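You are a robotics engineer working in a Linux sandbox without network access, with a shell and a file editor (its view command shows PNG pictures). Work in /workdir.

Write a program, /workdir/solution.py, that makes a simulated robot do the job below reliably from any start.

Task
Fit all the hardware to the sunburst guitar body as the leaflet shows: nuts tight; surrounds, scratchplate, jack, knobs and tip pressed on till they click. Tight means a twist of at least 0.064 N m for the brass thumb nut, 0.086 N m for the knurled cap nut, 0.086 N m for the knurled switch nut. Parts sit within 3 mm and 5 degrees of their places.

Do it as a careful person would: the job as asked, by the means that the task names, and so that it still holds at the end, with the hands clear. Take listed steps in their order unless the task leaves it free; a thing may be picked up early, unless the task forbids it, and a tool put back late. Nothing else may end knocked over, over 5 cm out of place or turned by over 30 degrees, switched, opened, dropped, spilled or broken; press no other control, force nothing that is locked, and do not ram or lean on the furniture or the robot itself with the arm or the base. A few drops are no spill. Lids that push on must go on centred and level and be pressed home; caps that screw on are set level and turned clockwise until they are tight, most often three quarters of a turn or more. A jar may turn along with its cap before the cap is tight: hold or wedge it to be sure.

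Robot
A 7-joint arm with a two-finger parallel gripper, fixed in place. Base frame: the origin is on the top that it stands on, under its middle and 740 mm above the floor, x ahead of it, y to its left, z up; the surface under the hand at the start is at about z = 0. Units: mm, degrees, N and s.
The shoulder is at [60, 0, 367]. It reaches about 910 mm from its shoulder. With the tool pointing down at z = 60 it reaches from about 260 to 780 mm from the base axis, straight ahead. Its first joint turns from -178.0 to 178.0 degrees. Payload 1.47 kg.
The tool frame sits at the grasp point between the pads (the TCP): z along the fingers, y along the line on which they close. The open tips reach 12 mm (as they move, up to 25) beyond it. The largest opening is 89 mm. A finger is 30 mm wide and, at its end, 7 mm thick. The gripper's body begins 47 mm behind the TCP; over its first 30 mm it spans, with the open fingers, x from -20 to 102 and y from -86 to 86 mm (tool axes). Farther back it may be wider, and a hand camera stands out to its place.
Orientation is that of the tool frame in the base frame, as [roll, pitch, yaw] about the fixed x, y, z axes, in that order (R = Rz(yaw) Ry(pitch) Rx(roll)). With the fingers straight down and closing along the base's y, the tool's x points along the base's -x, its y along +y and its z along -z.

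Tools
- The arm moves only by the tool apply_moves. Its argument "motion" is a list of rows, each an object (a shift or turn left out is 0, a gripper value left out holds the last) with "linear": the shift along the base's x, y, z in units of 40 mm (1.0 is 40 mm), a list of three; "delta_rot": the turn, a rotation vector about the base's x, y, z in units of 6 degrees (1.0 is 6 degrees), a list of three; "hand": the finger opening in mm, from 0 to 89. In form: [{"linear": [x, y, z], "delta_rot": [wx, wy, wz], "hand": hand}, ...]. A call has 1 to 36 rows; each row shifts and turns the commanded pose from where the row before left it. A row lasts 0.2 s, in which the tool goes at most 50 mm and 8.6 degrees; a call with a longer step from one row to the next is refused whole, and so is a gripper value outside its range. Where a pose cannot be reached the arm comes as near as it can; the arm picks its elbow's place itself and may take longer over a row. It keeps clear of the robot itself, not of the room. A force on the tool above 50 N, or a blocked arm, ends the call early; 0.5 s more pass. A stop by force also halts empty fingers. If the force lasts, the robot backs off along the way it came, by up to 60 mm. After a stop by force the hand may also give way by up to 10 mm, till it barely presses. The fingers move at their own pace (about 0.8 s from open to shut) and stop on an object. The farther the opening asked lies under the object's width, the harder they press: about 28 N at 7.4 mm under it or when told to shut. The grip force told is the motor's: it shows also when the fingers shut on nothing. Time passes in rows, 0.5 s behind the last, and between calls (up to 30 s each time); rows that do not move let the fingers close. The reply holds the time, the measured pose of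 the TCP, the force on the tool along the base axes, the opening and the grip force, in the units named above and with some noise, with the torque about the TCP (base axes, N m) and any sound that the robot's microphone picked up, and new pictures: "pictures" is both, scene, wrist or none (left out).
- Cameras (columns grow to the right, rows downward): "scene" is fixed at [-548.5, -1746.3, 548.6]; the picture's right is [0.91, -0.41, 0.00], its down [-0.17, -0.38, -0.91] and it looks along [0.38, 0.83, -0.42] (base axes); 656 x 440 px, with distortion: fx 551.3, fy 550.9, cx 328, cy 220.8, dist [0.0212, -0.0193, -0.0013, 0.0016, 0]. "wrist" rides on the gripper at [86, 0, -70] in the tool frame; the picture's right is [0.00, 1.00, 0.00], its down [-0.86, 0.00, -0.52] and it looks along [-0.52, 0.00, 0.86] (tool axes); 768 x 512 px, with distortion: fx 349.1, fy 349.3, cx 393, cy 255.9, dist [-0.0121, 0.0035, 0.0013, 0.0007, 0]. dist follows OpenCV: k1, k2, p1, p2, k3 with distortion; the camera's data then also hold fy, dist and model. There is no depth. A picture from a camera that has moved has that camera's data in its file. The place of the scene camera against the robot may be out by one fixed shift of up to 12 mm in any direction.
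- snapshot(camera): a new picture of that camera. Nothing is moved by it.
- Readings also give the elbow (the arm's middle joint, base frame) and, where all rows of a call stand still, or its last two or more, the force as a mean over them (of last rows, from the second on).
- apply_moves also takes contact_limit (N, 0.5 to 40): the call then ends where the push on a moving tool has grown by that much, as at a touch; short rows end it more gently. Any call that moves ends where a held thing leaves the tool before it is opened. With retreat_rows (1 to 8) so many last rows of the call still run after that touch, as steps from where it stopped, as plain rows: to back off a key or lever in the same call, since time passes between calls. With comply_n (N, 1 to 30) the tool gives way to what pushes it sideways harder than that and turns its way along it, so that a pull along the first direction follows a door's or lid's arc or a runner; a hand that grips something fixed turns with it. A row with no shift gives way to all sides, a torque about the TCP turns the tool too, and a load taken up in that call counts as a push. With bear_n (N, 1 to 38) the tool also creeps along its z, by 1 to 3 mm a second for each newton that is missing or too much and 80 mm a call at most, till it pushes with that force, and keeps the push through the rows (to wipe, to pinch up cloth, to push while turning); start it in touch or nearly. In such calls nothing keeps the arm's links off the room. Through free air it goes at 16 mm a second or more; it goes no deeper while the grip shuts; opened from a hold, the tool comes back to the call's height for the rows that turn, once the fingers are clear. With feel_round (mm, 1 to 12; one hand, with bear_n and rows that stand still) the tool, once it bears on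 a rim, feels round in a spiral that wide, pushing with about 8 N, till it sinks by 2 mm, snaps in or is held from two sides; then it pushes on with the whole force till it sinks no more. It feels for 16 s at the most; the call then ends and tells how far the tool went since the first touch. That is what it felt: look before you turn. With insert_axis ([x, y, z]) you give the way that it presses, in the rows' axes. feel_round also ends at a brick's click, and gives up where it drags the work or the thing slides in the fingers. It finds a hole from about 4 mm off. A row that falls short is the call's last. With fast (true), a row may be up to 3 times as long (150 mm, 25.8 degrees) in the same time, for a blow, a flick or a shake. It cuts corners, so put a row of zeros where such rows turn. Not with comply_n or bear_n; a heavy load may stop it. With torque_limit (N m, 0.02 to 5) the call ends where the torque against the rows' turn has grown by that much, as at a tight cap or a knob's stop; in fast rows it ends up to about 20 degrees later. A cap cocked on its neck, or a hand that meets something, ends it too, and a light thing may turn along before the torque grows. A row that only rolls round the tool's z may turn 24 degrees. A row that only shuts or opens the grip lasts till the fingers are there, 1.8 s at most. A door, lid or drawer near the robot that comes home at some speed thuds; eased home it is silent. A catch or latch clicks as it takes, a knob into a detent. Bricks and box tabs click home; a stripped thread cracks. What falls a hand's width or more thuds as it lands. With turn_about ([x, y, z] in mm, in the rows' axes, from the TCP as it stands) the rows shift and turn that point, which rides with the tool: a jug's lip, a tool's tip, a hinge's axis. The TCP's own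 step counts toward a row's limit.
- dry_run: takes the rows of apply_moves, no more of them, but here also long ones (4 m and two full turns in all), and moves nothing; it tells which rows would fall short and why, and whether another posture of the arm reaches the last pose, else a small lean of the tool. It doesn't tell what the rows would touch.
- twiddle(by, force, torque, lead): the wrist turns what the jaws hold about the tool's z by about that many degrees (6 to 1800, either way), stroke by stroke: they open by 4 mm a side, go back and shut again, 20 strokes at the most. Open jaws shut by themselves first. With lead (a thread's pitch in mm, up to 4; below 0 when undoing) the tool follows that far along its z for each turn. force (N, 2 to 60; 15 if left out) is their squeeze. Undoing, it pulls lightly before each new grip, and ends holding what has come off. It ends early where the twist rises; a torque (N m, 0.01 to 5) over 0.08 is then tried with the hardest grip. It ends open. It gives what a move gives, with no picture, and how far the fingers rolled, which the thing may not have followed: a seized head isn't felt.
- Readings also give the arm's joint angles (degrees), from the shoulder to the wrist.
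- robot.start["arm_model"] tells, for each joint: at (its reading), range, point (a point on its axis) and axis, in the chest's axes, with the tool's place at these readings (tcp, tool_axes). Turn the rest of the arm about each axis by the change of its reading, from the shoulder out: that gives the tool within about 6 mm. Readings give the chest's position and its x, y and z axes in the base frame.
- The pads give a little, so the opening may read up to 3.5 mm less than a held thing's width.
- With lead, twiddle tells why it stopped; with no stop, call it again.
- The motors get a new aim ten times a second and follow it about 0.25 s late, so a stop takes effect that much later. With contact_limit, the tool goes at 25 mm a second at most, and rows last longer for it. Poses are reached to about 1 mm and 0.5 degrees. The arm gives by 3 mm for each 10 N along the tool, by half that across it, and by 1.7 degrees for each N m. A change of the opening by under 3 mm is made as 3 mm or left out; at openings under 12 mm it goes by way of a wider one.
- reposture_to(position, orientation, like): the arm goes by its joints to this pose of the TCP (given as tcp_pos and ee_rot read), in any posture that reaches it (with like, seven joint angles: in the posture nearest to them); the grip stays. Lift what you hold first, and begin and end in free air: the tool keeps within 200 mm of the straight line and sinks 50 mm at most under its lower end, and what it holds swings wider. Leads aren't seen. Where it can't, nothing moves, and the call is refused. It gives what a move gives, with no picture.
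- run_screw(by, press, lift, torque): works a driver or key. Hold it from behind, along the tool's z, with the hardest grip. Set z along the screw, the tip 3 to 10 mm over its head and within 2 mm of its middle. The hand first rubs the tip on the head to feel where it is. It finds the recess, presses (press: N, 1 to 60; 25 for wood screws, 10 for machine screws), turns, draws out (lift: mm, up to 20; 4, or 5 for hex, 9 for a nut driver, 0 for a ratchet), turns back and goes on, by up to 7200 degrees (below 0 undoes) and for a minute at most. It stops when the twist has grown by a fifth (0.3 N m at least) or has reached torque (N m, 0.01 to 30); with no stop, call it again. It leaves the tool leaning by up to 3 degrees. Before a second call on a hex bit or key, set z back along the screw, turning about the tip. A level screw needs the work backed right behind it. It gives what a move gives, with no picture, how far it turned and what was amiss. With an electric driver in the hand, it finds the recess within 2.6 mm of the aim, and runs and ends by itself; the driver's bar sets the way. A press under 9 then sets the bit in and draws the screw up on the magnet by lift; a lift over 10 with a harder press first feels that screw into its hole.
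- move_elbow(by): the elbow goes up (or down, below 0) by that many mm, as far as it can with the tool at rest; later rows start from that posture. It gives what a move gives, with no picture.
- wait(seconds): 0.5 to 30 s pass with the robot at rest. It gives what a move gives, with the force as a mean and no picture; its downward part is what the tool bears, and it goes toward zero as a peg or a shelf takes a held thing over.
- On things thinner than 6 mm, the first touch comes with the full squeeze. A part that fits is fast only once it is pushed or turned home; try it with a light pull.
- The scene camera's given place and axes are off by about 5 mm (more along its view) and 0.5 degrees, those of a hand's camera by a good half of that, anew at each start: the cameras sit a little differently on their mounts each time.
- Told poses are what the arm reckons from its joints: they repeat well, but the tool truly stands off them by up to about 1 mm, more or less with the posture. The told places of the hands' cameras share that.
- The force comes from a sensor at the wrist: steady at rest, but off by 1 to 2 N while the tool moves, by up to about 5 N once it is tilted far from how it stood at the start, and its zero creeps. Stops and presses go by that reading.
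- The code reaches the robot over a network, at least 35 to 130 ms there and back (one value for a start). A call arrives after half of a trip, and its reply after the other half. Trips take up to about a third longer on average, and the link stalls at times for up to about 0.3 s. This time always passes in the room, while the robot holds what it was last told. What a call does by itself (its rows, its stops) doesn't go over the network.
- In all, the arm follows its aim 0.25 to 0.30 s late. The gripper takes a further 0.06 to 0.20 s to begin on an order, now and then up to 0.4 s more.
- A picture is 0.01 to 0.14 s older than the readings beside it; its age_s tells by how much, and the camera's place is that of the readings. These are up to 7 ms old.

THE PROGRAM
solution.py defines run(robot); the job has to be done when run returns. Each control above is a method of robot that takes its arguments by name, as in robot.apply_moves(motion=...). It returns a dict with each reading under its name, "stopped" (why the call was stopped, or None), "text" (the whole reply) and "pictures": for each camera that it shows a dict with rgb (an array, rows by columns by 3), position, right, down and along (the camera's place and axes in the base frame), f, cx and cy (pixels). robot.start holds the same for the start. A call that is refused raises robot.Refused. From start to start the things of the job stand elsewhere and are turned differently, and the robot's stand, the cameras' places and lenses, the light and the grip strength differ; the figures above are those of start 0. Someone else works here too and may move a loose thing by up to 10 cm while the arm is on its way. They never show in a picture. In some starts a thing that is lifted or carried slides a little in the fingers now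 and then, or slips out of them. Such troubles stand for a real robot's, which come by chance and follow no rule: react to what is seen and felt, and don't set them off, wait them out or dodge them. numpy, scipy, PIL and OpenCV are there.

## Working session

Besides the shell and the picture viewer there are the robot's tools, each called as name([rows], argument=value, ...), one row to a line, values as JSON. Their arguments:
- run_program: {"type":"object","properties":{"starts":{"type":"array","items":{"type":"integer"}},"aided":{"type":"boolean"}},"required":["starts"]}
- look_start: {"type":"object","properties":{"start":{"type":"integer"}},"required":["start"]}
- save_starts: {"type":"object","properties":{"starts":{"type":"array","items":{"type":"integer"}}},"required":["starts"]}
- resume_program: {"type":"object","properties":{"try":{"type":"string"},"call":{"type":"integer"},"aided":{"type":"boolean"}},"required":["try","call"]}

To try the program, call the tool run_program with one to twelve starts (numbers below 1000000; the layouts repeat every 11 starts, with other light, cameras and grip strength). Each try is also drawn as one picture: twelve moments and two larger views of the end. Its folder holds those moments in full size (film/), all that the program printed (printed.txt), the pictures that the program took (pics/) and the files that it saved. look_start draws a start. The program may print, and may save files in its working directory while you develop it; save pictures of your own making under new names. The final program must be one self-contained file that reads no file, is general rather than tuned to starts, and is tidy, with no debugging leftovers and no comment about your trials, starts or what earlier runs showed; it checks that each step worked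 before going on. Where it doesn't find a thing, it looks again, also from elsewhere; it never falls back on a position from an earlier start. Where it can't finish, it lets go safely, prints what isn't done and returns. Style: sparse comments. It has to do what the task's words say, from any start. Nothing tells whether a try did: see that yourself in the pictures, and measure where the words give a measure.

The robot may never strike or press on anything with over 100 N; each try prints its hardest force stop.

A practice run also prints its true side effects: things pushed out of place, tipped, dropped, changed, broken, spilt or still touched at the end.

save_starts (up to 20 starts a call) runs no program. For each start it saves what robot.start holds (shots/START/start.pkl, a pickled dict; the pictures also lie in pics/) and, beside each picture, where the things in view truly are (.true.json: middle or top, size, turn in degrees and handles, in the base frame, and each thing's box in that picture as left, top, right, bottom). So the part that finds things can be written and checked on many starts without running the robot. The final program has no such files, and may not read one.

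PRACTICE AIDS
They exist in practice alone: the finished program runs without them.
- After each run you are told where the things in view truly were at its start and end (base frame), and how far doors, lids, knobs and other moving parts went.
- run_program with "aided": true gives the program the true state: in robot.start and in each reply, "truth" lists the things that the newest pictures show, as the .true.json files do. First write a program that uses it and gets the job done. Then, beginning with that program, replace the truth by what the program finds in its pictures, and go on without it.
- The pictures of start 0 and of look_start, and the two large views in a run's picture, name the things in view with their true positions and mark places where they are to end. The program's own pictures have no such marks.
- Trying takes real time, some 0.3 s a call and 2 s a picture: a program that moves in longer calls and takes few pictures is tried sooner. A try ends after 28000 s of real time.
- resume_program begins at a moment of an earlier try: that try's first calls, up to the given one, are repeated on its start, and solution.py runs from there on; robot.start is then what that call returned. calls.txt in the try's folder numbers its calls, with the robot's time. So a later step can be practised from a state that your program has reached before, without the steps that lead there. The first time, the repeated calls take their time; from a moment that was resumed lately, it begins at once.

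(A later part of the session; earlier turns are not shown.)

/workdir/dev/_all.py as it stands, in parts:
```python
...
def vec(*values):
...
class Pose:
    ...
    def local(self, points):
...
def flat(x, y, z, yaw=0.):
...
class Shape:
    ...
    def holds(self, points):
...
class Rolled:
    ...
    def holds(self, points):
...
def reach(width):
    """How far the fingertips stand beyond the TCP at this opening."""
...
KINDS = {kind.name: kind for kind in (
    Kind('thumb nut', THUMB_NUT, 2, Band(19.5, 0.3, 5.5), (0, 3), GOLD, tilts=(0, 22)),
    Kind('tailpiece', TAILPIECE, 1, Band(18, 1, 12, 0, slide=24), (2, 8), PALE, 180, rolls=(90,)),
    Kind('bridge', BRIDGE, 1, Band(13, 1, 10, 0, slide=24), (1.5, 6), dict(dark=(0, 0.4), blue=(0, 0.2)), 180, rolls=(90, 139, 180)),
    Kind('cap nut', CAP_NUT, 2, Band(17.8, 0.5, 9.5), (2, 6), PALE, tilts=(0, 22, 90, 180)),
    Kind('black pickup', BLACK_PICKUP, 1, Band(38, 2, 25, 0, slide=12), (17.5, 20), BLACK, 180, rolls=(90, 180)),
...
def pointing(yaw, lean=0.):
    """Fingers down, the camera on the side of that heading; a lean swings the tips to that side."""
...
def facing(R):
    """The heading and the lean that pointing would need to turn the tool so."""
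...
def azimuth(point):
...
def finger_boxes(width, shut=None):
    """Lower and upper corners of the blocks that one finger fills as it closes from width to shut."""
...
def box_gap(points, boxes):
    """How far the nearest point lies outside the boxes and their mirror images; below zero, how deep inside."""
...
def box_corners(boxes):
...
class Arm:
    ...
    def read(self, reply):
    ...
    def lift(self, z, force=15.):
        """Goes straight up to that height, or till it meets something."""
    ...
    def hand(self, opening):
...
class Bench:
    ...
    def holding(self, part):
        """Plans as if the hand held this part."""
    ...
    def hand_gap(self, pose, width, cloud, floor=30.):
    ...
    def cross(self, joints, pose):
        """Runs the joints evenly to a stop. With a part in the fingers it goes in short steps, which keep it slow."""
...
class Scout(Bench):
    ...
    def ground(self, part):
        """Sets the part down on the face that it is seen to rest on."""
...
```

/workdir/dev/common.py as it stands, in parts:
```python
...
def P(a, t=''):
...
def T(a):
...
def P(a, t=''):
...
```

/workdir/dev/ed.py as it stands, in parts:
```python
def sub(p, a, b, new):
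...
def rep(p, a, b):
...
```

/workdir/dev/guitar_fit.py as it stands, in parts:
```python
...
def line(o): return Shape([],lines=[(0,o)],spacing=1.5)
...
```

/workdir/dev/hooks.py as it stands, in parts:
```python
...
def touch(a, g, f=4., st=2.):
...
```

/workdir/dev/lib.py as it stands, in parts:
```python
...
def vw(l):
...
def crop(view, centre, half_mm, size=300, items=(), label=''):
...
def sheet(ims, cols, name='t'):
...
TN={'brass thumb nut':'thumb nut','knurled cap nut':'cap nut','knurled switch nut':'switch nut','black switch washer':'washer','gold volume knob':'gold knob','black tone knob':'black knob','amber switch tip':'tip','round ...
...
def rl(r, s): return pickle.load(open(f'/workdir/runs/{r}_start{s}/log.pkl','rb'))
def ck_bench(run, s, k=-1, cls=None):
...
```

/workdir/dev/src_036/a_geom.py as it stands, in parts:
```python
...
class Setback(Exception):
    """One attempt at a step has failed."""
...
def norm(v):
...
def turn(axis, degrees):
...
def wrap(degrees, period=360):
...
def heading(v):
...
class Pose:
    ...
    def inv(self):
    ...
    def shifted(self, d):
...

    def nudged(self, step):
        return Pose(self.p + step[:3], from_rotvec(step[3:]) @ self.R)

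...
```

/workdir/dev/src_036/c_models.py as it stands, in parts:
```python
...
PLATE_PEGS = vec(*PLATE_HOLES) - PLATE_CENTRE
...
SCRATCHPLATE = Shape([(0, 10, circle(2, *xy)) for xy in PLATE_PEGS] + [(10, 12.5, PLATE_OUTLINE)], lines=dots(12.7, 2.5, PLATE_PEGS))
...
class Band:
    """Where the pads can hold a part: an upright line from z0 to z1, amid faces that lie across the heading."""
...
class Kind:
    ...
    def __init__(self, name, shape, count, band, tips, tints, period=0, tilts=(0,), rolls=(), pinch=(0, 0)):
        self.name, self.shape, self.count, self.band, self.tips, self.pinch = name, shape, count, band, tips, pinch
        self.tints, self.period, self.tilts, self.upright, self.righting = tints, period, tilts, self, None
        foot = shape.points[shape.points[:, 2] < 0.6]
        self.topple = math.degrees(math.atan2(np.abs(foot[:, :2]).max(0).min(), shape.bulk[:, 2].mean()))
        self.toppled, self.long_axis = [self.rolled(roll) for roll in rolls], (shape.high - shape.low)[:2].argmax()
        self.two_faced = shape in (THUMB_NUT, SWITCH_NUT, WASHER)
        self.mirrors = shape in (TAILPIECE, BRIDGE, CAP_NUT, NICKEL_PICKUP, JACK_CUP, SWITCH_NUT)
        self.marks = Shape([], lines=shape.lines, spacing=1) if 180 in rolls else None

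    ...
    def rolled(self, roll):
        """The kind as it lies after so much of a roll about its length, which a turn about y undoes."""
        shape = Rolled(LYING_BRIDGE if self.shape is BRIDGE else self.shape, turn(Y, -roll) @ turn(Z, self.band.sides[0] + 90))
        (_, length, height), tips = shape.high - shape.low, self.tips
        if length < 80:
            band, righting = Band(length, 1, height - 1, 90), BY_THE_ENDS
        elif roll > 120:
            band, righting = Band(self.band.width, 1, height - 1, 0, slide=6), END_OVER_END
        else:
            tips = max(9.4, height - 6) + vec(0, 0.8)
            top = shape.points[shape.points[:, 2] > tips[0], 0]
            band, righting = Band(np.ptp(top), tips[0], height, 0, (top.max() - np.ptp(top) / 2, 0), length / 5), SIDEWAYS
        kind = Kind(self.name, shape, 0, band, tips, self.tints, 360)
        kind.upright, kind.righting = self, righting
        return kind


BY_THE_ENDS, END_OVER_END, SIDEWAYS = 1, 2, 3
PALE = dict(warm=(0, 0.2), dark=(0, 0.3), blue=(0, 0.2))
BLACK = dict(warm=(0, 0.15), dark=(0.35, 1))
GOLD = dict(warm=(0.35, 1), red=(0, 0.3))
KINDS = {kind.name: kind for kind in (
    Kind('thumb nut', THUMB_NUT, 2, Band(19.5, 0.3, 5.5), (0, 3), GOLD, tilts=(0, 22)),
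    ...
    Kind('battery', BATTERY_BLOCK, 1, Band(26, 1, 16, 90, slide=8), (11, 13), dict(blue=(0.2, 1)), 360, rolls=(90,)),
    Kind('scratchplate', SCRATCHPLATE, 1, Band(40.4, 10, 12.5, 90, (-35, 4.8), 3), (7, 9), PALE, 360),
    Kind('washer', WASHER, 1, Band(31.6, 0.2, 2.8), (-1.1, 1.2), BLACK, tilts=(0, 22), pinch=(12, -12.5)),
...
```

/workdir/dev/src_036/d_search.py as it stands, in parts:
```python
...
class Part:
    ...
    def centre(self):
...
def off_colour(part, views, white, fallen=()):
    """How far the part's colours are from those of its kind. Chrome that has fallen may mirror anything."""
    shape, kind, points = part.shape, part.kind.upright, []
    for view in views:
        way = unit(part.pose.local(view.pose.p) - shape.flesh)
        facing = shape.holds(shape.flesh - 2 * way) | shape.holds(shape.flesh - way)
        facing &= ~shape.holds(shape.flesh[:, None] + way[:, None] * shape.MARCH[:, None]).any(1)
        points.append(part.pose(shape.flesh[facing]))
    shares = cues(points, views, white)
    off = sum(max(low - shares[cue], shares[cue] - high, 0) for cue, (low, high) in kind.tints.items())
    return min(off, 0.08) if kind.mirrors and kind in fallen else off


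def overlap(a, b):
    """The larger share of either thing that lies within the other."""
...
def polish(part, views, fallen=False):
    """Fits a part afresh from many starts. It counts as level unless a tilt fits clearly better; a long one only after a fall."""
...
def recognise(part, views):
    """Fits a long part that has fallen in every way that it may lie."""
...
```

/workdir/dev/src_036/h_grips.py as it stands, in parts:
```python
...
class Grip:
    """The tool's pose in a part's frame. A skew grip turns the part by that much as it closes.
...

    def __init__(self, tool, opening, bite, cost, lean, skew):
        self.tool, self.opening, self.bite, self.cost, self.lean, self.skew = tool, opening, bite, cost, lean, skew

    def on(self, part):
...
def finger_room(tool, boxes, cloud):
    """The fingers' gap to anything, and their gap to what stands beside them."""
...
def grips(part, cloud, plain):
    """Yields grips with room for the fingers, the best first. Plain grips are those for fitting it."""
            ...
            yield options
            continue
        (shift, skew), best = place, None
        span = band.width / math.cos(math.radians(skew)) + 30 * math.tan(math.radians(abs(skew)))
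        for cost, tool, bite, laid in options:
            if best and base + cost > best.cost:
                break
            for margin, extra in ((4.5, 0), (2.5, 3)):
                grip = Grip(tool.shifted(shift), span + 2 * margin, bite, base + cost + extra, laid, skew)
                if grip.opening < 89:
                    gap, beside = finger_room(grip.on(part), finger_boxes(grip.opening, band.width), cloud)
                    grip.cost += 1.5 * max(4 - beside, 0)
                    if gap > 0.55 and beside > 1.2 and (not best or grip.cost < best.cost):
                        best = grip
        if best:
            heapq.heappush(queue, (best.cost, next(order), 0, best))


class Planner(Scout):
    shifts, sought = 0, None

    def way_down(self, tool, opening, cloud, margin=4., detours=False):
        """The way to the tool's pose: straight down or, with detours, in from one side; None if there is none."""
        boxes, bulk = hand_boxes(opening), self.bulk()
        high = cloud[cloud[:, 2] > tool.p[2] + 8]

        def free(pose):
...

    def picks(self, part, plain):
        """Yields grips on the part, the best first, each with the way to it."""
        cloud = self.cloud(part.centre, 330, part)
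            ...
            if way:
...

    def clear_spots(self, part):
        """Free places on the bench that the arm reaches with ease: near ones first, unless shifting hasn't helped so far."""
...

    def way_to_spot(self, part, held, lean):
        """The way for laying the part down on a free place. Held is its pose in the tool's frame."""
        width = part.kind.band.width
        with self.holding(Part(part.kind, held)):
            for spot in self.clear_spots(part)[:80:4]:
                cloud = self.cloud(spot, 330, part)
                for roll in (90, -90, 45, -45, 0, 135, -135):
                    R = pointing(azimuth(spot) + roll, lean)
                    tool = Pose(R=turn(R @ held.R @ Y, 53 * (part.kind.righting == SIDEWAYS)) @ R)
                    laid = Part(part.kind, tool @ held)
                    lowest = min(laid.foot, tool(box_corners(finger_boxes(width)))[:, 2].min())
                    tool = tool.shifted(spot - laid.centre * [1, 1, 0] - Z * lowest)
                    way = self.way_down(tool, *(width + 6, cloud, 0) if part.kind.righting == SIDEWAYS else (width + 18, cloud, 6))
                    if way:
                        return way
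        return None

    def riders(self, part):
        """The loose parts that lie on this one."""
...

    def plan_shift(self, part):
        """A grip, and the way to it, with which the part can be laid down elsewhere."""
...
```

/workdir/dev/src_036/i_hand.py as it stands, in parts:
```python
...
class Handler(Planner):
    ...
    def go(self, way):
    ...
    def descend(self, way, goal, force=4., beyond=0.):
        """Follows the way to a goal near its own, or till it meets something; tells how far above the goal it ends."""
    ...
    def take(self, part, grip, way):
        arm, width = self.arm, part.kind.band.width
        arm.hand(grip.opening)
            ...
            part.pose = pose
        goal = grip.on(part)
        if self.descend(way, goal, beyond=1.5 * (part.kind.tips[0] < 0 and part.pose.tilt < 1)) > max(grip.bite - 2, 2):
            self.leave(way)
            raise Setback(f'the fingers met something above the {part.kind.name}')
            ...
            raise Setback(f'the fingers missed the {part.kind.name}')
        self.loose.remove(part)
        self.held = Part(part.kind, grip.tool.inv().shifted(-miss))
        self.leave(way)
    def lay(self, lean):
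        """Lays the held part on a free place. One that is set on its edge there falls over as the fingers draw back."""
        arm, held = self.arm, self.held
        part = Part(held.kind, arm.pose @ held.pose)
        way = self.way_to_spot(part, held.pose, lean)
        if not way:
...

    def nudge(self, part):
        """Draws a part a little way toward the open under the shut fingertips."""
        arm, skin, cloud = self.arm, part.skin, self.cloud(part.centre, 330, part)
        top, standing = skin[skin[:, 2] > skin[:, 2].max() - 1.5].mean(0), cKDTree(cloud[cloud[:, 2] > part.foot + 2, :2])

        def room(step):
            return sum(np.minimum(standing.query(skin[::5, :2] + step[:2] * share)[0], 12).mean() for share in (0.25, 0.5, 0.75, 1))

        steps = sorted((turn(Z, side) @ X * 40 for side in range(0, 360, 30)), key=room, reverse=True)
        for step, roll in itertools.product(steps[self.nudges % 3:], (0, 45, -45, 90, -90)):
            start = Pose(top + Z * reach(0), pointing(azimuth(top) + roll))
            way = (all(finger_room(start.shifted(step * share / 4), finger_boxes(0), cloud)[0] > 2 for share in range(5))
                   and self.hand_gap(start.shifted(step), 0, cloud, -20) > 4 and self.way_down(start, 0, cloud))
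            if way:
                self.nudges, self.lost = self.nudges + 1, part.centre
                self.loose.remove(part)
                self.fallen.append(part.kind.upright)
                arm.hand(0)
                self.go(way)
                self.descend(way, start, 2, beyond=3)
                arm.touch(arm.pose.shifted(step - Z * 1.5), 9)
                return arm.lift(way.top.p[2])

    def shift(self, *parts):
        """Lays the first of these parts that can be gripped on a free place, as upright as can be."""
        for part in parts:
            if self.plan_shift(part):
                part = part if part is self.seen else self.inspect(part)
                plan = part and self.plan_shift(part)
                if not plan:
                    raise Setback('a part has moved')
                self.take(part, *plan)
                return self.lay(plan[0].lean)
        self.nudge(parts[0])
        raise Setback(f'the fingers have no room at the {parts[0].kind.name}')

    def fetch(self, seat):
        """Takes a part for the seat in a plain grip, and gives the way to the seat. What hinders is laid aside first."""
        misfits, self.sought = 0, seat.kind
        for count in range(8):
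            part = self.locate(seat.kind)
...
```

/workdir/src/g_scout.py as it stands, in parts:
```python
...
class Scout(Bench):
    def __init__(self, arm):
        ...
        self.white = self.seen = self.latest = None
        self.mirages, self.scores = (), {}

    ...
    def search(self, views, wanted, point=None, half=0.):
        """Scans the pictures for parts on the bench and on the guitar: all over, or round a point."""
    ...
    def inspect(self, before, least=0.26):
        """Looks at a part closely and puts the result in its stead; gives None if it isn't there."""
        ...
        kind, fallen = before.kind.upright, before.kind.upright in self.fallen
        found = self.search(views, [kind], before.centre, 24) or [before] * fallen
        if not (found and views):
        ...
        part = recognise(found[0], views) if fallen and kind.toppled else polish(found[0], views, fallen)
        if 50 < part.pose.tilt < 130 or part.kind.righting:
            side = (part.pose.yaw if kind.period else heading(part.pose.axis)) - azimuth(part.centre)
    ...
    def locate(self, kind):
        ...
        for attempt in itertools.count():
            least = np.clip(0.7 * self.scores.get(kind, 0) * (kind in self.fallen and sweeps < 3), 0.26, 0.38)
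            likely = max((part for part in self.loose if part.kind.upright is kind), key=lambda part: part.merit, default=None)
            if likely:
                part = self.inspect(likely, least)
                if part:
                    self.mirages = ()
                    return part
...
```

```bash
cd /workdir; cat > /tmp/v4.py <<'E'
exec(open('/workdir/dev/lib.py').read())
ims=[]
def row(s,idx,c,half,name):
    L=rl('036',s); j=ck_bench('036',s,0)
    for i in idx:
        v=vw(L[i]); ims.append(crop(v,j.frame(vec(*c)),half,240,label=f"{s} v{i} {L[i]['tag']}"))
        for t in L[i]['truth'] or []:
            p=j.frame.local(vec(*t['centre']))
            if TN.get(t['name'])==name: print(s,i,t['name'],p,t.get('tilt'))
row(59,range(156,162),(511,70,3),40,'thumb nut')
row(57,range(151,157),(420,30,6),170,'scratchplate')
row(61,range(226,232),(261,-70,6),40,'tip')
sheet(ims,6)
E
python3 /tmp/v4.py; sed -n 1,140p src/f_bench.py
```

```text
59 156 brass thumb nut [511.55  70.12   3.  ] 0
59 156 brass thumb nut [426.03 -93.58  13.  ] 0
59 157 brass thumb nut [511.55  70.12   3.  ] 0
59 157 brass thumb nut [426.03 -93.58  13.  ] 0
59 158 brass thumb nut [511.55  70.12   3.  ] 0
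59 158 brass thumb nut [426.03 -93.58  13.  ] 0
59 159 brass thumb nut [582.09  28.82   3.  ] 0
59 159 brass thumb nut [426.03 -93.58  13.  ] 0
59 160 brass thumb nut [582.09  28.82   3.  ] 0
59 160 brass thumb nut [426.03 -93.58  13.  ] 0
59 161 brass thumb nut [582.09  28.82   3.  ] 0
59 161 brass thumb nut [426.03 -93.58  13.  ] 0
57 151 cream scratchplate [408.76 140.7    7.  ] 180
57 152 cream scratchplate [408.76 140.7    7.  ] 180
57 153 cream scratchplate [408.76 140.7    7.  ] 180
57 154 cream scratchplate [408.76 140.7    7.  ] 180
57 155 cream scratchplate [408.76 140.7    7.  ] 180
61 226 amber switch tip [260.8  -71.01   6.  ] 90
61 227 amber switch tip [260.8  -71.01   6.  ] 90
61 228 amber switch tip [260.8  -71.01   6.  ] 90
61 229 amber switch tip [260.8  -71.01   6.  ] 90
61 230 amber switch tip [260.8  -71.01   6.  ] 90
61 231 amber switch tip [260.8  -71.01   6.  ] 90


# ---------------------------------------------------------------- the bench
# Its frame is that of the guitar as first found, lowered to the bench top.

def easel(x0, x1):
    x, t = np.meshgrid(np.linspace(x0, x1, 45), np.linspace(0, 1, 35))
    face = np.stack([x, 155 + 193 * t, 268 * t], -1)
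    return np.vstack([face.reshape(-1, 3)] + [face[::2, i] * [1, 1, k] for i in (0, -1) for k in (0.1, 0.3, 0.5, 0.7, 0.85)])


def lead(u, bulge):
    """Points on a cable that lies in an arc between two plugs."""
    a = np.linspace(-1, 1, 70) * 2 * math.atan(bulge / 80)
    radius = 80 / math.sin(a[-1])
    line = np.c_[u - radius * (np.cos(a) - math.cos(a[-1])), radius * np.sin(a) - 78, 4 + 7 * (a / a[-1]) ** 4]
    return np.vstack([line + step for step in (-3 * X, 3 * X, 2 * Z)])


def hollowed(skin):
    for outline in CAVITIES:
        skin = np.vstack([skin[~within(skin, outline)], prism(0, -16, outline, 3), level(resample(outline, 2)[0], -8)])
    return skin


STAND = np.vstack(STAND_BLOCKS)
BACK_WALL, LEFT_WALL, FRONT_EDGE, EASEL = 356., -520., -430., easel(-211, 226)
MAT, LEAFLET, CARTONS = box(412, 312, 14, -1), box(440, 212, 7, 255), box(240, 125, 562, 298)
PLUGS, LEADS, LANE = [box(150, 34, 604, v) for v in (-159, 3)], box(200, 196, 585, -78), box(200, 280, -290)
FURNITURE = np.vstack([EASEL, easel(690, 1100), prism(0, 45, CARTONS, 8), prism(0, 60, box(300, 330, 875, -10), 15)]
                      + [prism(0, 22, outline, 5) for outline in PLUGS]
                      + [lead(545.5 + 47 * n, bulge) for n, bulge in enumerate((56, 51, 45, 46))])
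MAT_SKIN, BODY_SKIN = prism(0, 3, MAT, 3), hollowed(prism(3 - TOP, 0, BODY, 3))
TRAY_PLACE = flat(369.4, -48.5, 0)


def mast_gap(links):
    return np.linalg.norm(links[:, :2] - MAST, axis=1).min() - 95


def ring(side, radius, z):
    return flat(*SHOULDER[:2], 0, np.clip(side, -110, 95)) @ Pose((radius, 0, z), pointing(0))


class Bench:
    """What is known to be where, and how the arm gets about among it."""

    def __init__(self, arm):
        self.arm, self.fixed, self.easel = arm, STAND, STAND[:0]
        self.frame = self.body = self.tray = self.held = self.lost = None
        self.loose, self.fitted, self.fallen, self.trail, self.dead_ends = [], [], [], [], []

    def settle(self, body):
        self.body, self.frame = body, flat(*body.p[:2], 0, body.yaw)
        self.fixed, self.easel = np.vstack([STAND, self.frame(FURNITURE)]), self.frame(EASEL)

    def mounted(self):
        """What stands on the guitar, in its frame."""
        return FIXTURES + [(seat.kind.shape, seat.place) for seat in self.fitted]

    def things(self, without=None):
        return [thing for thing in self.loose + [self.tray] if thing and thing is not without]

    def cloud(self, point, radius, without=None, body=None):
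        """Points on everything near that point."""
        body = body or self.body
        cloud = np.vstack([self.fixed, self.frame(MAT_SKIN), body(BODY_SKIN)] + [thing.skin for thing in self.things(without)]
                          + [body(pose(shape.skin)) for shape, pose in self.mounted()])
        return cloud[np.linalg.norm((cloud - point)[:, :2], axis=1) < radius]

    def bulk(self):
        """Points on the big things, the guitar counted with its hardware."""
        if self.body is None:
            return self.fixed
        return np.vstack([self.fixed, self.body(BODY_SKIN[::7] + [0, 0, 30])])

    def sunk(self, part):
        """Whether the part would lie within the guitar's wood."""
        points = self.body.local(part.pose(part.shape.bulk))
        floor = -16 * sum(within(points, outline) for outline in CAVITIES)
        return (within(points, BODY) & (points[:, 2] < floor - 4)).mean() > 0.08

    def check_grip(self):
        if self.held and self.arm.width < self.held.kind.band.width - 5:
            self.lose()
            raise Setback('the part has left the fingers')

    def lose(self):
        self.fallen.append(self.held.kind.upright)
        self.lost, self.held = self.arm.pose(self.held.centre), None

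    @contextlib.contextmanager
    def holding(self, part):
        """Plans as if the hand held this part."""
        held, self.held = self.held, part
        try:
            yield
        finally:
            self.held = held

    def wall_gap(self, points):
        if self.frame is None:
            return 99.
        u, v, _ = self.frame.local(points).T
        return min(u.min() - LEFT_WALL, BACK_WALL - v.max())

    def hand_gaps(self, pose, width, *clouds):
        """How far the hand, with what it holds, stays off the bench top, its bounds and each cloud."""
        boxes = np.vstack([hand_boxes(width), finger_boxes(width)])
        corners, brink = pose(box_corners(boxes)), 99.
        if self.held:
            skin = self.held.skin
            corners, brink = np.vstack([corners, pose(skin[::5])]), self.frame.local(pose.p)[1] - FRONT_EDGE - 45
            skin[:, 1] = np.abs(skin[:, 1])
            boxes = np.vstack([boxes, [[skin.min(0), skin.max(0)]]])
        near = [cloud[np.linalg.norm(cloud - pose([0, 0, -110]), axis=1) < 240] for cloud in clouds]
        return vec(corners[:, 2].min(), min(self.wall_gap(corners), brink), *[box_gap(pose.local(cloud), boxes) for cloud in near])

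    def hand_gap(self, pose, width, cloud, floor=30.):
        return (self.hand_gaps(pose, width, cloud) - (floor, 0, 0)).min()

    def easel_gap(self, pose, width):
        """The hand's gap to the leaflet's easel and to the walls."""
        return self.hand_gaps(pose, width, self.easel)[1:].min()

    def arm_gap(self, links):
        if np.unwrap(np.arctan2(*(links[:, :2] - MAST).T[::-1])).min() < math.radians(-160):
            return -99.
        gap = min(mast_gap(links), np.linalg.norm(links[-4:] - SHOULDER, axis=1).min() - 120, links[4:, 2].min() - 100)
        if self.frame is not None:
            _, v, z = self.frame.local(links).T
            gap = min(gap, self.wall_gap(links) - 60, np.maximum(z - 268, 0.58 * z - 0.81 * (v - 155)).min() - 60)
        return gap

    def leeway(self, joints, poses, most_bend=176):
        """The arm's least gap as it goes from these joint angles through the poses."""
        arm, gap = self.arm, 99
        for pose in poses:
            before, joints = joints, arm.solve(pose, joints)
            if joints is None or joints[3] > most_bend:
```

View /workdir/pics/t.jpg

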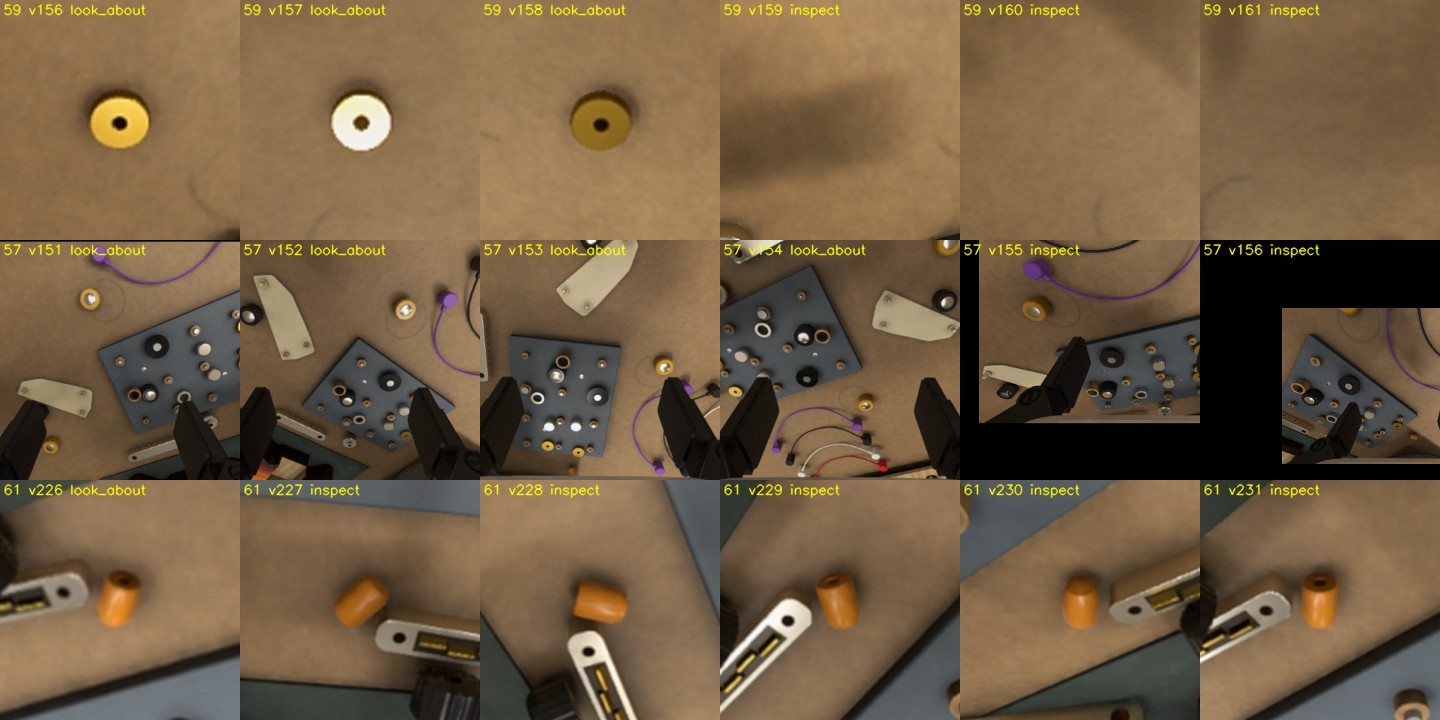

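```bash
cd /workdir; cp -r src dev/src_036b; grep -n "PLATE_PEGS =\|PLATE_OUTLINE =" -A1 src/*.py | cut -c1-250; grep -n "class Rolled" -A22 src/*.py | cut -d- -f3- | cut -c1-170; sed -n 1,24p src/a_geom.py; sed -n 5,30p src/b_vision.py; grep -n "def pointing" -A12 src/*.py | cut -d- -f3-; cat dev/hooks.py | grep -n "nudge\|def take\|'take'" 
```

```text
src/c_models.py:37:PLATE_PEGS = vec(*PLATE_HOLES) - PLATE_CENTRE
src/c_models.py:38:PLATE_OUTLINE = vec((-55.6, 23.4), (-54.2, 4.5), (-52.3, 1.4), (-30, -13.7), (25, -23), (46.5, -24.8), (49.7, -23.5),
src/c_models.py-39-                    (51.8, -20.4), (58, 3.7), (56.4, 22.7), (54, 25), (-54, 25))
src/a_geom.py:237:class Rolled:
    """A shape turned over onto another face, with the origin amid that face."""
    MARCH = Shape.MARCH

    def __init__(self, shape, R):
        self.shape, self.spacing, self.radius = shape, shape.spacing, shape.radius
        self.pose = Pose(-R @ shape.centre * [1, 1, 0] - Z * (shape.points @ R[2]).min(), R)
        self.points, self.skin, self.bulk, self.flesh = map(self.pose, (shape.points, shape.skin, shape.bulk, shape.flesh))
        self.low, self.high, self.centre = self.points.min(0), self.points.max(0), self.pose(shape.centre)

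    def holds(self, points):
        return self.shape.holds(self.pose.local(points))

    def covers(self, points):
        return self.shape.covers(self.pose.local(points))

    def edges(self, eye):
        points, tangents = self.shape.edges(self.pose.local(eye))
        return self.pose(points), tangents @ self.pose.R.T


class Group:
    """Shapes with their poses, to be fitted as one; what lies below their common floor is hidden."""
"""Fits the hardware to the sunburst guitar body, in the leaflet's order."""
import contextlib
import functools
import heapq
import itertools
import math
import re

import cv2
import numpy as np
from scipy import ndimage
from scipy.optimize import least_squares
from scipy.spatial import cKDTree
from scipy.spatial.transform import Rotation

X, Y, Z = np.eye(3)


class GiveUp(Exception):
    """The job can't be finished."""


class Setback(Exception):
    """One attempt at a step has failed."""
SHOULDER = vec(60, 0, 367)
MAST = vec(-102, 168)
STAND_BLOCKS = [prism(70, 102, box(275, 345, 2.5, 42.5), 5), prism(0, 70, circle(120), 8),
                prism(102, 460, circle(72, 60, 0), 15), prism(102, 600, circle(32, *MAST), 15)]


def reach(width):
    """How far the fingertips stand beyond the TCP at this opening."""
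    return math.sqrt(55 ** 2 - (width / 2 - 8.9) ** 2) - 30


def finger_blocks(width):
    """Corner points of the pad, knuckle and link of either finger, in the tool frame."""
    tip, y = reach(width), width / 2
    pad = list(itertools.product((-15.5, 15.5), (y - 0.3, y + 7.3), (tip + 0.3, tip - 50)))
    knuckle = list(itertools.product((-15.5, 15.5), (y, y + 13), (tip - 18, tip - 60)))
    link = list(itertools.product((-19, 19), (y + 3, y + 21), (tip - 42, tip - 60)))
    link += list(itertools.product((-19, 19), (15, y + 48), (-62, -70)))
    return [vec(*block) * [1, side, 1] for block in (pad, knuckle, link) for side in (1, -1)]


class View:
    """One picture of the wrist camera. The mount is its correction: three shifts and three turns."""
    NOMINAL = Pose((86, 0, -70), vec((0, -0.8557, -0.5175), (1, 0, 0), (0, -0.5175, 0.8557)))

    def __init__(self, picture, width, mount):
src/e_arm.py:5:def pointing(yaw, lean=0.):
    """Fingers down, the camera on the side of that heading; a lean swings the tips to that side."""
    return turn(Z, yaw) @ turn(Y, -lean) @ np.diag([1., -1, -1])


def facing(R):
    """The heading and the lean that pointing would need to turn the tool so."""
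    return heading(np.cross(Z, R[:, 1])), math.degrees(math.atan2(R[2, 0], -R[2, 2]))


def azimuth(point):
    return heading(point - SHOULDER)

80:spy(Handler, 'take', lambda j, r, p, g, w: f'{p.kind.name} lean {facing(w.goal.R)[1]:.0f}>{g.lean:.0f} roll {wrap(facing(w.goal.R)[0]-azimuth(w.goal.p)):.0f} bite {g.bite:.1f} w{j.arm.width} miss {j.held.pose.p - g.tool.inv().p}')
141:spy(Handler, 'nudge', lambda j, r, p: f'{p.kind.name} {j.nudges} at {j.frame.local(p.centre)}')
```

```bash
cd /workdir; cat > /tmp/e2.py <<'E'
exec(open('/workdir/dev/ed.py').read())
rep('a_geom.py',"import contextlib\n","import contextlib\nimport copy\n")
rep('c_models.py',"""        self.tints, self.period, self.tilts, self.upright, self.righting = tints, period, tilts, self, None
""","""        self.tints, self.period, self.tilts, self.upright, self.proper, self.righting = tints, period, tilts, self, self, None
""")
rep('c_models.py',"spacing=1) if 180 in rolls else None","spacing=1) if 180 in rolls and period == 180 else None")
rep('c_models.py',"""        elif roll > 120:
""","""        elif self.shape is SCRATCHPLATE:
            band, righting = Band(4, 4, 12, 0, shape.pose([*PLATE_PEGS[0], 0])[:2]), END_OVER_END
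            band.sides = [math.copysign(90, band.line[0, 1])]
        elif roll > 120:
""")
rep('c_models.py',"""        kind.upright, kind.righting = self, righting
        return kind
""","""        kind.upright, kind.righting = self, righting
        return kind

    def pinched(self, width):
        \"\"\"The kind as it is held in a makeshift grip of that width.\"\"\"
        kind = copy.copy(self)
        kind.band, kind.righting = Band(width, 0, 1), None
        return kind
""")
rep('c_models.py',"(7, 9), PALE, 360),","(7, 9), PALE, 360, rolls=(180,)),")
rep('d_search.py',"""    return min(off, 0.08) if kind.mirrors and kind in fallen else off
""","""    on_its_rim = kind.two_faced and 45 < part.pose.tilt < 135
    return min(off, 0.08) if (kind.mirrors or on_its_rim) and kind in fallen else off
""")
rep('d_search.py',"Chrome that has fallen may mirror anything.","Metal that has fallen may mirror anything.")
rep('h_grips.py',"""    def __init__(self, tool, opening, bite, cost, lean, skew):
        self.tool, self.opening, self.bite, self.cost, self.lean, self.skew = tool, opening, bite, cost, lean, skew
""","""    def __init__(self, kind, tool, opening, bite, cost, lean=0, skew=0):
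        self.kind, self.tool, self.opening, self.bite, self.cost, self.lean, self.skew = kind, tool, opening, bite, cost, lean, skew
""")
rep('h_grips.py',"grip = Grip(tool.shifted(shift), span","grip = Grip(part.kind, tool.shifted(shift), span")
rep('h_grips.py',"""class Planner(Scout):""","""def pinches(part, cloud):
    \"\"\"Yields makeshift grips from straight above, across any piece of the part that leaves room for the fingers.\"\"\"
    skin, options = part.skin, []
    top = skin[:, 2].max()
    cloud = cloud[np.linalg.norm(cloud - part.centre, axis=1) < part.shape.radius + 70]
    for yaw, bite in itertools.product(range(0, 360, 10), (2.3, 4, 6, 8.5)):
        R = pointing(yaw)
        along, across, _ = (skin @ R).T
        for middle in np.arange(along.min() - 10, along.max() + 10, 2.5):
            between = np.abs(along - middle) < 15
            x, y = vec(along, across)[:, between & (skin[:, 2] > top - bite)]
            if len(y) > 5 and max(np.ptp(across[between]) - 1.5, 8) < np.ptp(y) < 81:
                width, askew = np.ptp(y), abs(x[y < y.min() + 1].mean() - x[y > y.max() - 1].mean())
                tool = Pose(R @ (middle, y.min() + width / 2, 0) + Z * (top - bite + reach(width)), R)
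                cost = askew + 0.1 * abs(middle - along.mean()) - bite + abs(wrap(yaw - azimuth(part.centre))) / 70
                options += [(cost, tool, width, bite)] * bool(askew < 0.3 * width)
    for cost, tool, width, bite in sorted(options, key=lambda option: option[0]):
        gap, beside = finger_room(tool, finger_boxes(width + 5, width), cloud)
        if gap > 0.55 and beside > 1.2:
            yield Grip(part.kind.pinched(width), part.pose.inv() @ tool, width + 5, bite, cost)


class Planner(Scout):""")
sub('h_grips.py',"    def picks(self","    def clear_spots",'''    def picks(self, part, plain, makeshift=False):
        """Yields grips on the part, the best first, each with the way to it."""
        cloud = self.cloud(part.centre, 330, part)
        options = pinches(part, cloud) if makeshift else grips(part, cloud, plain or part.kind.righting == SIDEWAYS)
        for grip in options if part.pose.tilt < 1 or not plain else ():
            way = self.way_down(grip.on(part), grip.opening, cloud, detours=True)
            if way:
                yield grip, way

''')
sub('h_grips.py',"    def plan_shift",None,'''    def plan_shift(self, part, makeshift=False):
        """A grip, and the way to it, with which the part can be laid down elsewhere."""
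        picks = itertools.islice(self.picks(part, False, makeshift), 30)
        return next(((grip, way) for grip, way in picks if self.way_to_spot(part, Part(grip.kind, grip.tool.inv()), grip.lean)), None)
''')
sub('h_grips.py',"    def way_to_spot","    def riders",'''    def way_to_spot(self, part, held, lean):
        """The way for laying the part down on a free place. Held is the same part as it sits in the tool's frame."""
        width, sideways = held.kind.band.width, held.kind.righting == SIDEWAYS
        with self.holding(held):
            for spot in self.clear_spots(part)[:80:4]:
                cloud = self.cloud(spot, 330, part)
                for roll in (90, -90, 45, -45, 0, 135, -135):
                    R = pointing(azimuth(spot) + roll, lean)
                    tool = Pose(R=turn(R @ held.pose.R @ Y, 53 * sideways) @ R)
                    laid = Part(held.kind, tool @ held.pose)
                    lowest = min(laid.foot, tool(box_corners(finger_boxes(width)))[:, 2].min())
                    tool = tool.shifted(spot - laid.centre * [1, 1, 0] - Z * lowest)
                    way = self.way_down(tool, *(width + 6, cloud, 0) if sideways else (min(width + 18, 89), cloud, 6))
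                    if way:
                        return way
        return None

''')
rep('i_hand.py',"arm, width = self.arm, part.kind.band.width","arm, width = self.arm, grip.kind.band.width")
rep('i_hand.py',"""        goal = grip.on(part)
        if self.descend""","""        goal = grip.on(part)
        self.fumbles.append(part.centre)
        if self.descend""")
rep('i_hand.py',"""        self.loose.remove(part)
        self.held = Part(part.kind, grip.tool.inv().shifted(-miss))""","""        self.fumbles.pop()
        self.loose.remove(part)
        self.held = Part(grip.kind, grip.tool.inv().shifted(-miss))""")
rep('i_hand.py',"""        part = Part(held.kind, arm.pose @ held.pose)
        way = self.way_to_spot(part, held.pose, lean)""","""        part = Part(held.kind.proper, arm.pose @ held.pose)
        way = self.way_to_spot(part, held, lean)""")
sub('i_hand.py',"    def nudge","    def fetch",'''    def nudge(self, part):
        """Pushes a part along toward the open with the shut fingertips."""
        arm, skin, cloud, boxes = self.arm, part.skin, self.cloud(part.centre, 330, part), finger_boxes(0)
        standing = cKDTree(cloud[cloud[:, 2] > part.foot + 2, :2])

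        def room(ahead):
            return sum(np.minimum(standing.query(skin[::5, :2] + ahead[:2] * far)[0], 12).mean() for far in (8, 16, 24, 32))

        aheads = sorted((turn(Z, side) @ X for side in range(0, 360, 15)), key=room, reverse=True)
        for ahead, share, aside, roll in itertools.product(aheads[self.nudges % 3:], (0.25, 0.7), (0, 5, -5), range(-90, 90, 45)):
            point = vec(*part.centre[:2], part.foot + share * np.ptp(skin[:, 2]) + reach(0)) + np.cross(Z, ahead) * aside
            R = pointing(azimuth(point) + (heading(ahead) + roll - azimuth(point) + 90) % 180 - 90)
            behind = (Pose(point - ahead * back, R) for back in itertools.count(8, 2))
            start = next(pose for pose in behind if box_gap(pose.local(skin), boxes) > 2.5)
            way = (all(finger_room(start.shifted(ahead * far), boxes, cloud)[0] > 1 for far in range(0, 37, 6))
                   and self.hand_gap(start.shifted(ahead * 36), 0, cloud, -20) > 4 and self.way_down(start, 0, cloud))
            if way:
                self.nudges, self.lost = self.nudges + 1, part.centre
                self.loose.remove(part)
                self.fallen.append(part.kind.upright)
                arm.hand(0)
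                self.go(way)
                if self.descend(way, start) < 3:
                    arm.touch(arm.pose.shifted(ahead * 36), 7)
                return arm.lift(way.top.p[2])

    def shift(self, *parts):
        """Lays the first of these parts that can be gripped on a free place, as upright as can be."""
        for makeshift, part in itertools.product((False, True), parts):
            if self.plan_shift(part, makeshift):
                part = part if part is self.seen else self.inspect(part)
                plan = part and self.plan_shift(part, makeshift)
                if not plan:
                    raise Setback('a part has moved')
                self.fallen += [part.kind.upright] * makeshift
                self.take(part, *plan)
                return self.lay(plan[0].lean)
        self.nudge(parts[0])
        raise Setback(f'the fingers have no room at the {parts[0].kind.name}')

''')
rep('g_scout.py',"self.mirages, self.scores = (), {}","self.mirages, self.fumbles, self.scores = (), [], {}")
sub('g_scout.py',"        found = self.search(views, [kind], before.centre, 24)","        if 50 < part.pose.tilt",'''        found = self.search(views, [kind], before.centre, 24) + [before] * fallen
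        if not (found and views):
            return None
        part = max((recognise(guess, views) if fallen and kind.toppled else polish(guess, views, fallen)
                    for guess in found if guess is found[0] or overlap(guess, found[0]) < 0.7), key=lambda guess: guess.score)
''')
sub('g_scout.py',"            least = np.clip(0.7","                if part:",'''            likely = max((part for part in self.loose if part.kind.upright is kind), key=lambda part: part.merit, default=None)
            if likely:
                least = min(0.7 * self.scores.get(kind, 0), 0.36) + 0.07 * sum(norm(likely.centre - spot) < 12 for spot in self.fumbles)
                part = self.inspect(likely, max(least * (kind in self.fallen and sweeps < 3), 0.26))
''')
E
python3 /tmp/e2.py; grep -n "way_to_spot\|Grip(" src/*.py dev/hooks.py dev/t_*.py | cut -c1-170; cat dev/t_travel.py | head -50
```

```text
src/h_grips.py:105:                grip = Grip(part.kind, tool.shifted(shift), span + 2 * margin, bite, base + cost + extra, laid, skew)
src/h_grips.py:134:            yield Grip(part.kind.pinched(width), part.pose.inv() @ tool, width + 5, bite, cost)
src/h_grips.py:217:    def way_to_spot(self, part, held, lean):
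src/h_grips.py:247:        return next(((grip, way) for grip, way in picks if self.way_to_spot(part, Part(grip.kind, grip.tool.inv()), grip.lean)), None)
src/i_hand.py:72:        way = self.way_to_spot(part, held, lean)
dev/t_plan.py:5:    w=b.way_to_spot(part,grip.tool.inv(),grip.lean); P=w.goal@grip.tool.inv()
dev/t_travel.py:21:        w=b.way_to_spot(m,r[0].tool.inv(),r[0].lean); b.held=Part(m.kind,r[0].tool.inv()); go(w,'spot'); b.held=None
exec(open('/workdir/dev/t_plan.py').read().split('for s in map')[0])
for s in map(int,sys.argv[1:]):
    b=fake_bench(s,Job); a=b.arm; o=[]; t00=time.time(); a.width=89
    a.hand=lambda w:setattr(a,'width',max(w,18))
    class V_:
        def __init__(s): s.pose=a.pose@View.NOMINAL
    a.look=V_
    b.sight=lambda *a:0; b.spot_guitar=lambda:0
    def go(w,what=''):
        if not b.travel(w.top,w.joints): pickle.dump((a.joints,w.joints,a.width,b.held and (b.held.kind.name,b.held.pose.p,b.held.pose.R),b.body.p,what),open(f'/tmp/bar{s}_{len(o)}.pkl','wb')); o.append(f'BARRED {what}'); a.jump(w.joints,w.top)
        elif abs(w.joints[2])>20: o.append(f'{what}~{w.joints[2]:.0f}')
    b.go=go
    def desc(w,g): a.move(g); return 0
    b.descend=desc; a.haul=lambda s:a.move(a.pose.shifted(s))
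    def shift(*parts):
        for m in parts:
            r=b.plan_shift(m)
            if r: break
        else: o.append(f'NONE {parts[0].kind.name} {b.frame.local(parts[0].centre).round()}'); raise Setback
        a.hand(r[0].opening); go(r[1],'S'+m.kind.name); tt=m.pose.tilt; l=facing((m.pose@r[0].tool).R)[1]
        w=b.way_to_spot(m,r[0].tool.inv(),r[0].lean); b.held=Part(m.kind,r[0].tool.inv()); go(w,'spot'); b.held=None
        fake_lay(b,m,r[0]); o.append(f"{m.kind.name} t{tt:.0f} {f'sk{r[0].skew} ' if r[0].skew else ''}{l:.0f}>{r[0].lean:.0f}")
    b.shift=shift
    n=len(b.survey()) if os.environ.get('SV') else 0; b.travel(viewpoint(b.body.p,300,azimuth(b.body.p),20))
    for seat in SEATS[:int(os.environ.get('N',20))]:
      try:
        d=b.dragged; b.make_room(seat)
        if d!=b.dragged: o.append(f'DRAG {seat.kind.name} {b.dragged:.0f}')
        part=[p for p in b.loose if p.kind is seat.kind][0]
        for b.shifts in range(5):
            a.hand(89); n=len(b.look_round(part.centre,165,(-60,0,60)))
            if n<3: o.append(f'{part.kind.name} views {n}')
            riders=b.riders(part); on=None
            for g,w in itertools.islice(() if riders else b.picks(part,True),12):
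                on=b.way_to_seat(seat,g.tool)
                if on: break
            if on: break
            shift(*riders or [part]+b.neighbours(part))
        else: o.append(f'NOWAY {part.kind.name}'); raise Setback
        a.hand(g.opening); go(w,part.kind.name); b.held=Part(part.kind,g.tool.inv()); go(on,'seat '+part.kind.name); b.held=None
        for sp in seat.spots:
            w=b.way_to_press(b.body(sp),seat.opening)
            if not w: o.append(f'NOPRESS {part.kind.name}')
            else: a.hand(seat.opening); go(w,'press')
      except Setback as e: o.append(str(e))
      b.loose=[p for p in b.loose if p not in [p for p in b.loose if p.kind is seat.kind][:1]]; b.fitted.append(seat)
    print(s,f'{time.time()-t00:.0f}s',' | '.join(o),flush=True)
```

```bash
cd /workdir; sed -i 's/way_to_spot(part,grip.tool.inv(),/way_to_spot(part,Part(grip.kind,grip.tool.inv()),/' dev/t_plan.py; sed -i 's/way_to_spot(m,r\[0\].tool.inv(),/way_to_spot(m,Part(r[0].kind,r[0].tool.inv()),/' dev/t_travel.py
cat > /tmp/t8.py <<'E'
exec(open('/workdir/dev/lib.py').read())
print(PLATE_PEGS)
L=rl('036',57); j=ck_bench('036',57,0); j.arm.hand=lambda w:0; K=KINDS['scratchplate']
j.loose=[p for p in j.loose if p.kind.name not in('scratchplate','battery','bridge','nickel pickup')]; j.fallen=[K]
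V=[vw(L[i]) for i in range(151,155)]
t=time.time(); F=j.search(V,[K],j.frame(vec(407.6,49.3,0)),130); print(time.time()-t)
for p in F:
    print(p.kind.righting,j.frame.local(p.centre),p.score,p.merit)
    q=recognise(p,V); print(q.kind.righting,j.frame.local(q.centre),q.score,q.pose.tilt)
    j.ground(q); j.loose.append(q); j.sought=K
    t=time.time(); r=j.plan_shift(q); print(time.time()-t)
    g,w=r; tool=g.on(q); print('lean',facing(tool.R),g.lean,g.bite,g.opening,'corner',tool(box_corners(finger_boxes(4)))[:,2].min())
    w2=j.way_to_spot(q,Part(g.kind,g.tool.inv()),g.lean); P=w2.goal@g.tool.inv(); print(j.frame.local(w2.goal.p),P.tilt, Part(q.kind,P).foot)
for s,i0,name,c in ((61,77,'tailpiece',(205,2,12)),(61,227,'tip',(261,-70,6))):
    L=rl('036',s); j=ck_bench('036',s,0); j.arm.hand=lambda w:0; K=KINDS[name]
    V=[vw(L[i]) for i in range(i0,i0+5)]; calls=[V[:3],V[3:]]; j.look_round=lambda *a:calls.pop(0)
    c=j.frame(vec(*c)); p=Part(K,Pose(c-K.shape.centre)); j.loose=[o for o in j.loose if o.kind is not K and o.kind.name!='gold knob']+[p]; j.fallen=[K]
    q=j.inspect(p); print(name,q.score,j.frame.local(q.centre))
    for mk in (False,True):
        t=time.time(); r=j.plan_shift(q,mk); print(mk,'%.1fs'%(time.time()-t),r and (j.frame.local(r[0].on(q).p),r[0].opening,r[0].bite,r[0].cost))
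    j.go=lambda w:print('go',j.frame.local(w.goal.p),wrap(facing(w.goal.R)[0]-j.frame.yaw)); j.descend=lambda *a:0; j.arm.touch=lambda p,f:print('push',j.frame.R.T@(p.p-j.arm.pose.p)); j.arm.lift=lambda z:0
    t=time.time(); j.nudge(q); print('%.1fs'%(time.time()-t))
E
OMP_NUM_THREADS=1 python3 /tmp/t8.py; OMP_NUM_THREADS=1 python3 /tmp/t7.py
```

```text
[[-46.  14.]
 [ 48.  16.]
 [ 38. -16.]]
5.709391117095947
2 [408.82 140.05   6.5 ] 0.7363135953392028 3.4862470170130946
2 [408.83 140.04   6.47] 0.7361021046534293 0.0
0.10741138458251953
lean (-45.69811777021495, 0.0) 0.0 7.5 13.0 corner 4.5
[-130.63 -285.31   29.07] 0.0 0.0
tailpiece 0.5409879738815777 [205.53   1.72  12.  ]
False 0.1s (array([213.62,  20.44,  39.95]), np.float64(22.0), np.float64(6.0), np.float64(-6.756775206131978))
True 0.3s (array([208.05,   7.55,  37.46]), np.float64(18.71149751444598), 8.5, np.float64(-7.314650467442732))
go [200.89  37.76  39.88] 60.23564555431932
push [  9.46 -34.73   0.  ]
0.5s
tip 0.4752221385529785 [261.37 -70.8    6.27]
False 1.8s None
True 0.1s (array([261.87, -70.11,  28.86]), np.float64(23.005560688290927), 8.5, np.float64(-7.4170761914684435))
go [251.59 -44.1   27.37] 120.23564555431938
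push [ 18.13 -31.1    0.  ]
0.7s
55 thumb nut None [ 439.55 -226.31    9.72] t89 s0.45 off 0.08 [0.34, 0.47, 0.55, 0.44, 0.23]
58 thumb nut None [ 468.51 -248.16    9.73] t89 s0.56 off 0.08 [0.62, 0.41, 0.56, 0.49, 0.49]
54 bridge None
60 jack None [284.11  62.9   10.38] t61 s0.37 off 0.0 [0.24, 0.25, 0.33, 0.26, 0.19]
61 nickel pickup 1 [-275.91   68.17   12.7 ] t0 s0.32 off 0.0 [0.21, 0.12, 0.43, 0.11, 0.03]
```

```bash
cd /workdir; cat > /tmp/t9.py <<'E'
exec(open('/workdir/dev/lib.py').read())
j=ck_bench('036',57,0); K=KINDS['scratchplate']; F=K.toppled[0]
j.loose=[p for p in j.loose if p.kind.name in('gold knob','black knob')]; j.fallen=[K]; j.sought=K
print(F.band.line[0],F.band.sides,F.topple,F.shape.low,F.shape.high)
for yaw in range(0,360,45):
    q=Part(F,j.frame@flat(409,140,0,yaw))
    for g in itertools.islice(grips(q,j.cloud(q.centre,330,q),False),2):
        tool=g.on(q); print(yaw,np.round(facing(tool.R)),g.lean,round(g.bite,1),round(g.cost,1),'corner',tool(box_corners(finger_boxes(4)))[:,2].min().round(1),bool(j.way_down(tool,g.opening,j.cloud(q.centre,330,q),detours=True)),bool(j.way_to_spot(q,Part(F,g.tool.inv()),g.lean)))
print([(round(c,1),l) for c,t,b,l in holds(q,F.band.sides[0],-30,-30,False)][:5])
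E
OMP_NUM_THREADS=1 python3 /tmp/t9.py
```

```text
[ 13.9  -47.22   4.  ] [-90.0] 86.4988637972048 [-24.9  -56.74   0.  ] [24.9  56.74 12.7 ]
0 [180. -30.] 75 7.0 0.9 corner 1.5 False True
0 [180.   0.] 0.0 7.5 17.4 corner 4.5 True True
45 [-135.  -30.] 75 7.0 0.2 corner 1.5 True True
45 [-135.    0.] 0.0 7.5 16.8 corner 4.5 True True
90 [-90. -30.] 75 7.0 -0.4 corner 1.5 True True
90 [-90.   0.] 0.0 7.5 16.1 corner 4.5 True True
135 [-45. -30.] 75 7.0 -1.1 corner 1.5 False True
135 [-45.   0.] 0.0 7.5 15.5 corner 4.5 True True
180 [ -0. -30.] 75 7.0 -1.2 corner 1.5 False True
180 [-0.  0.] 0.0 7.5 15.4 corner 4.5 True True
225 [ 45. -30.] 75 3.2 2.9 corner 2.7 False True
225 [45.  0.] 0.0 7.5 17.2 corner 4.5 True True
270 [ 90. -30.] 75 7.0 0.1 corner 1.5 True True
270 [90.  0.] 0.0 7.5 16.7 corner 4.5 True True
315 [135. -30.] 75 7.0 0.7 corner 1.5 True True
315 [135.   0.] 0.0 7.5 17.3 corner 4.5 True True
[(np.float64(-3.6), np.int64(75)), (np.float64(-3.6), np.int64(75)), (np.float64(-3.6), np.int64(75)), (np.float64(-3.6), np.int64(75)), (np.float64(-3.6), np.int64(75))]
```

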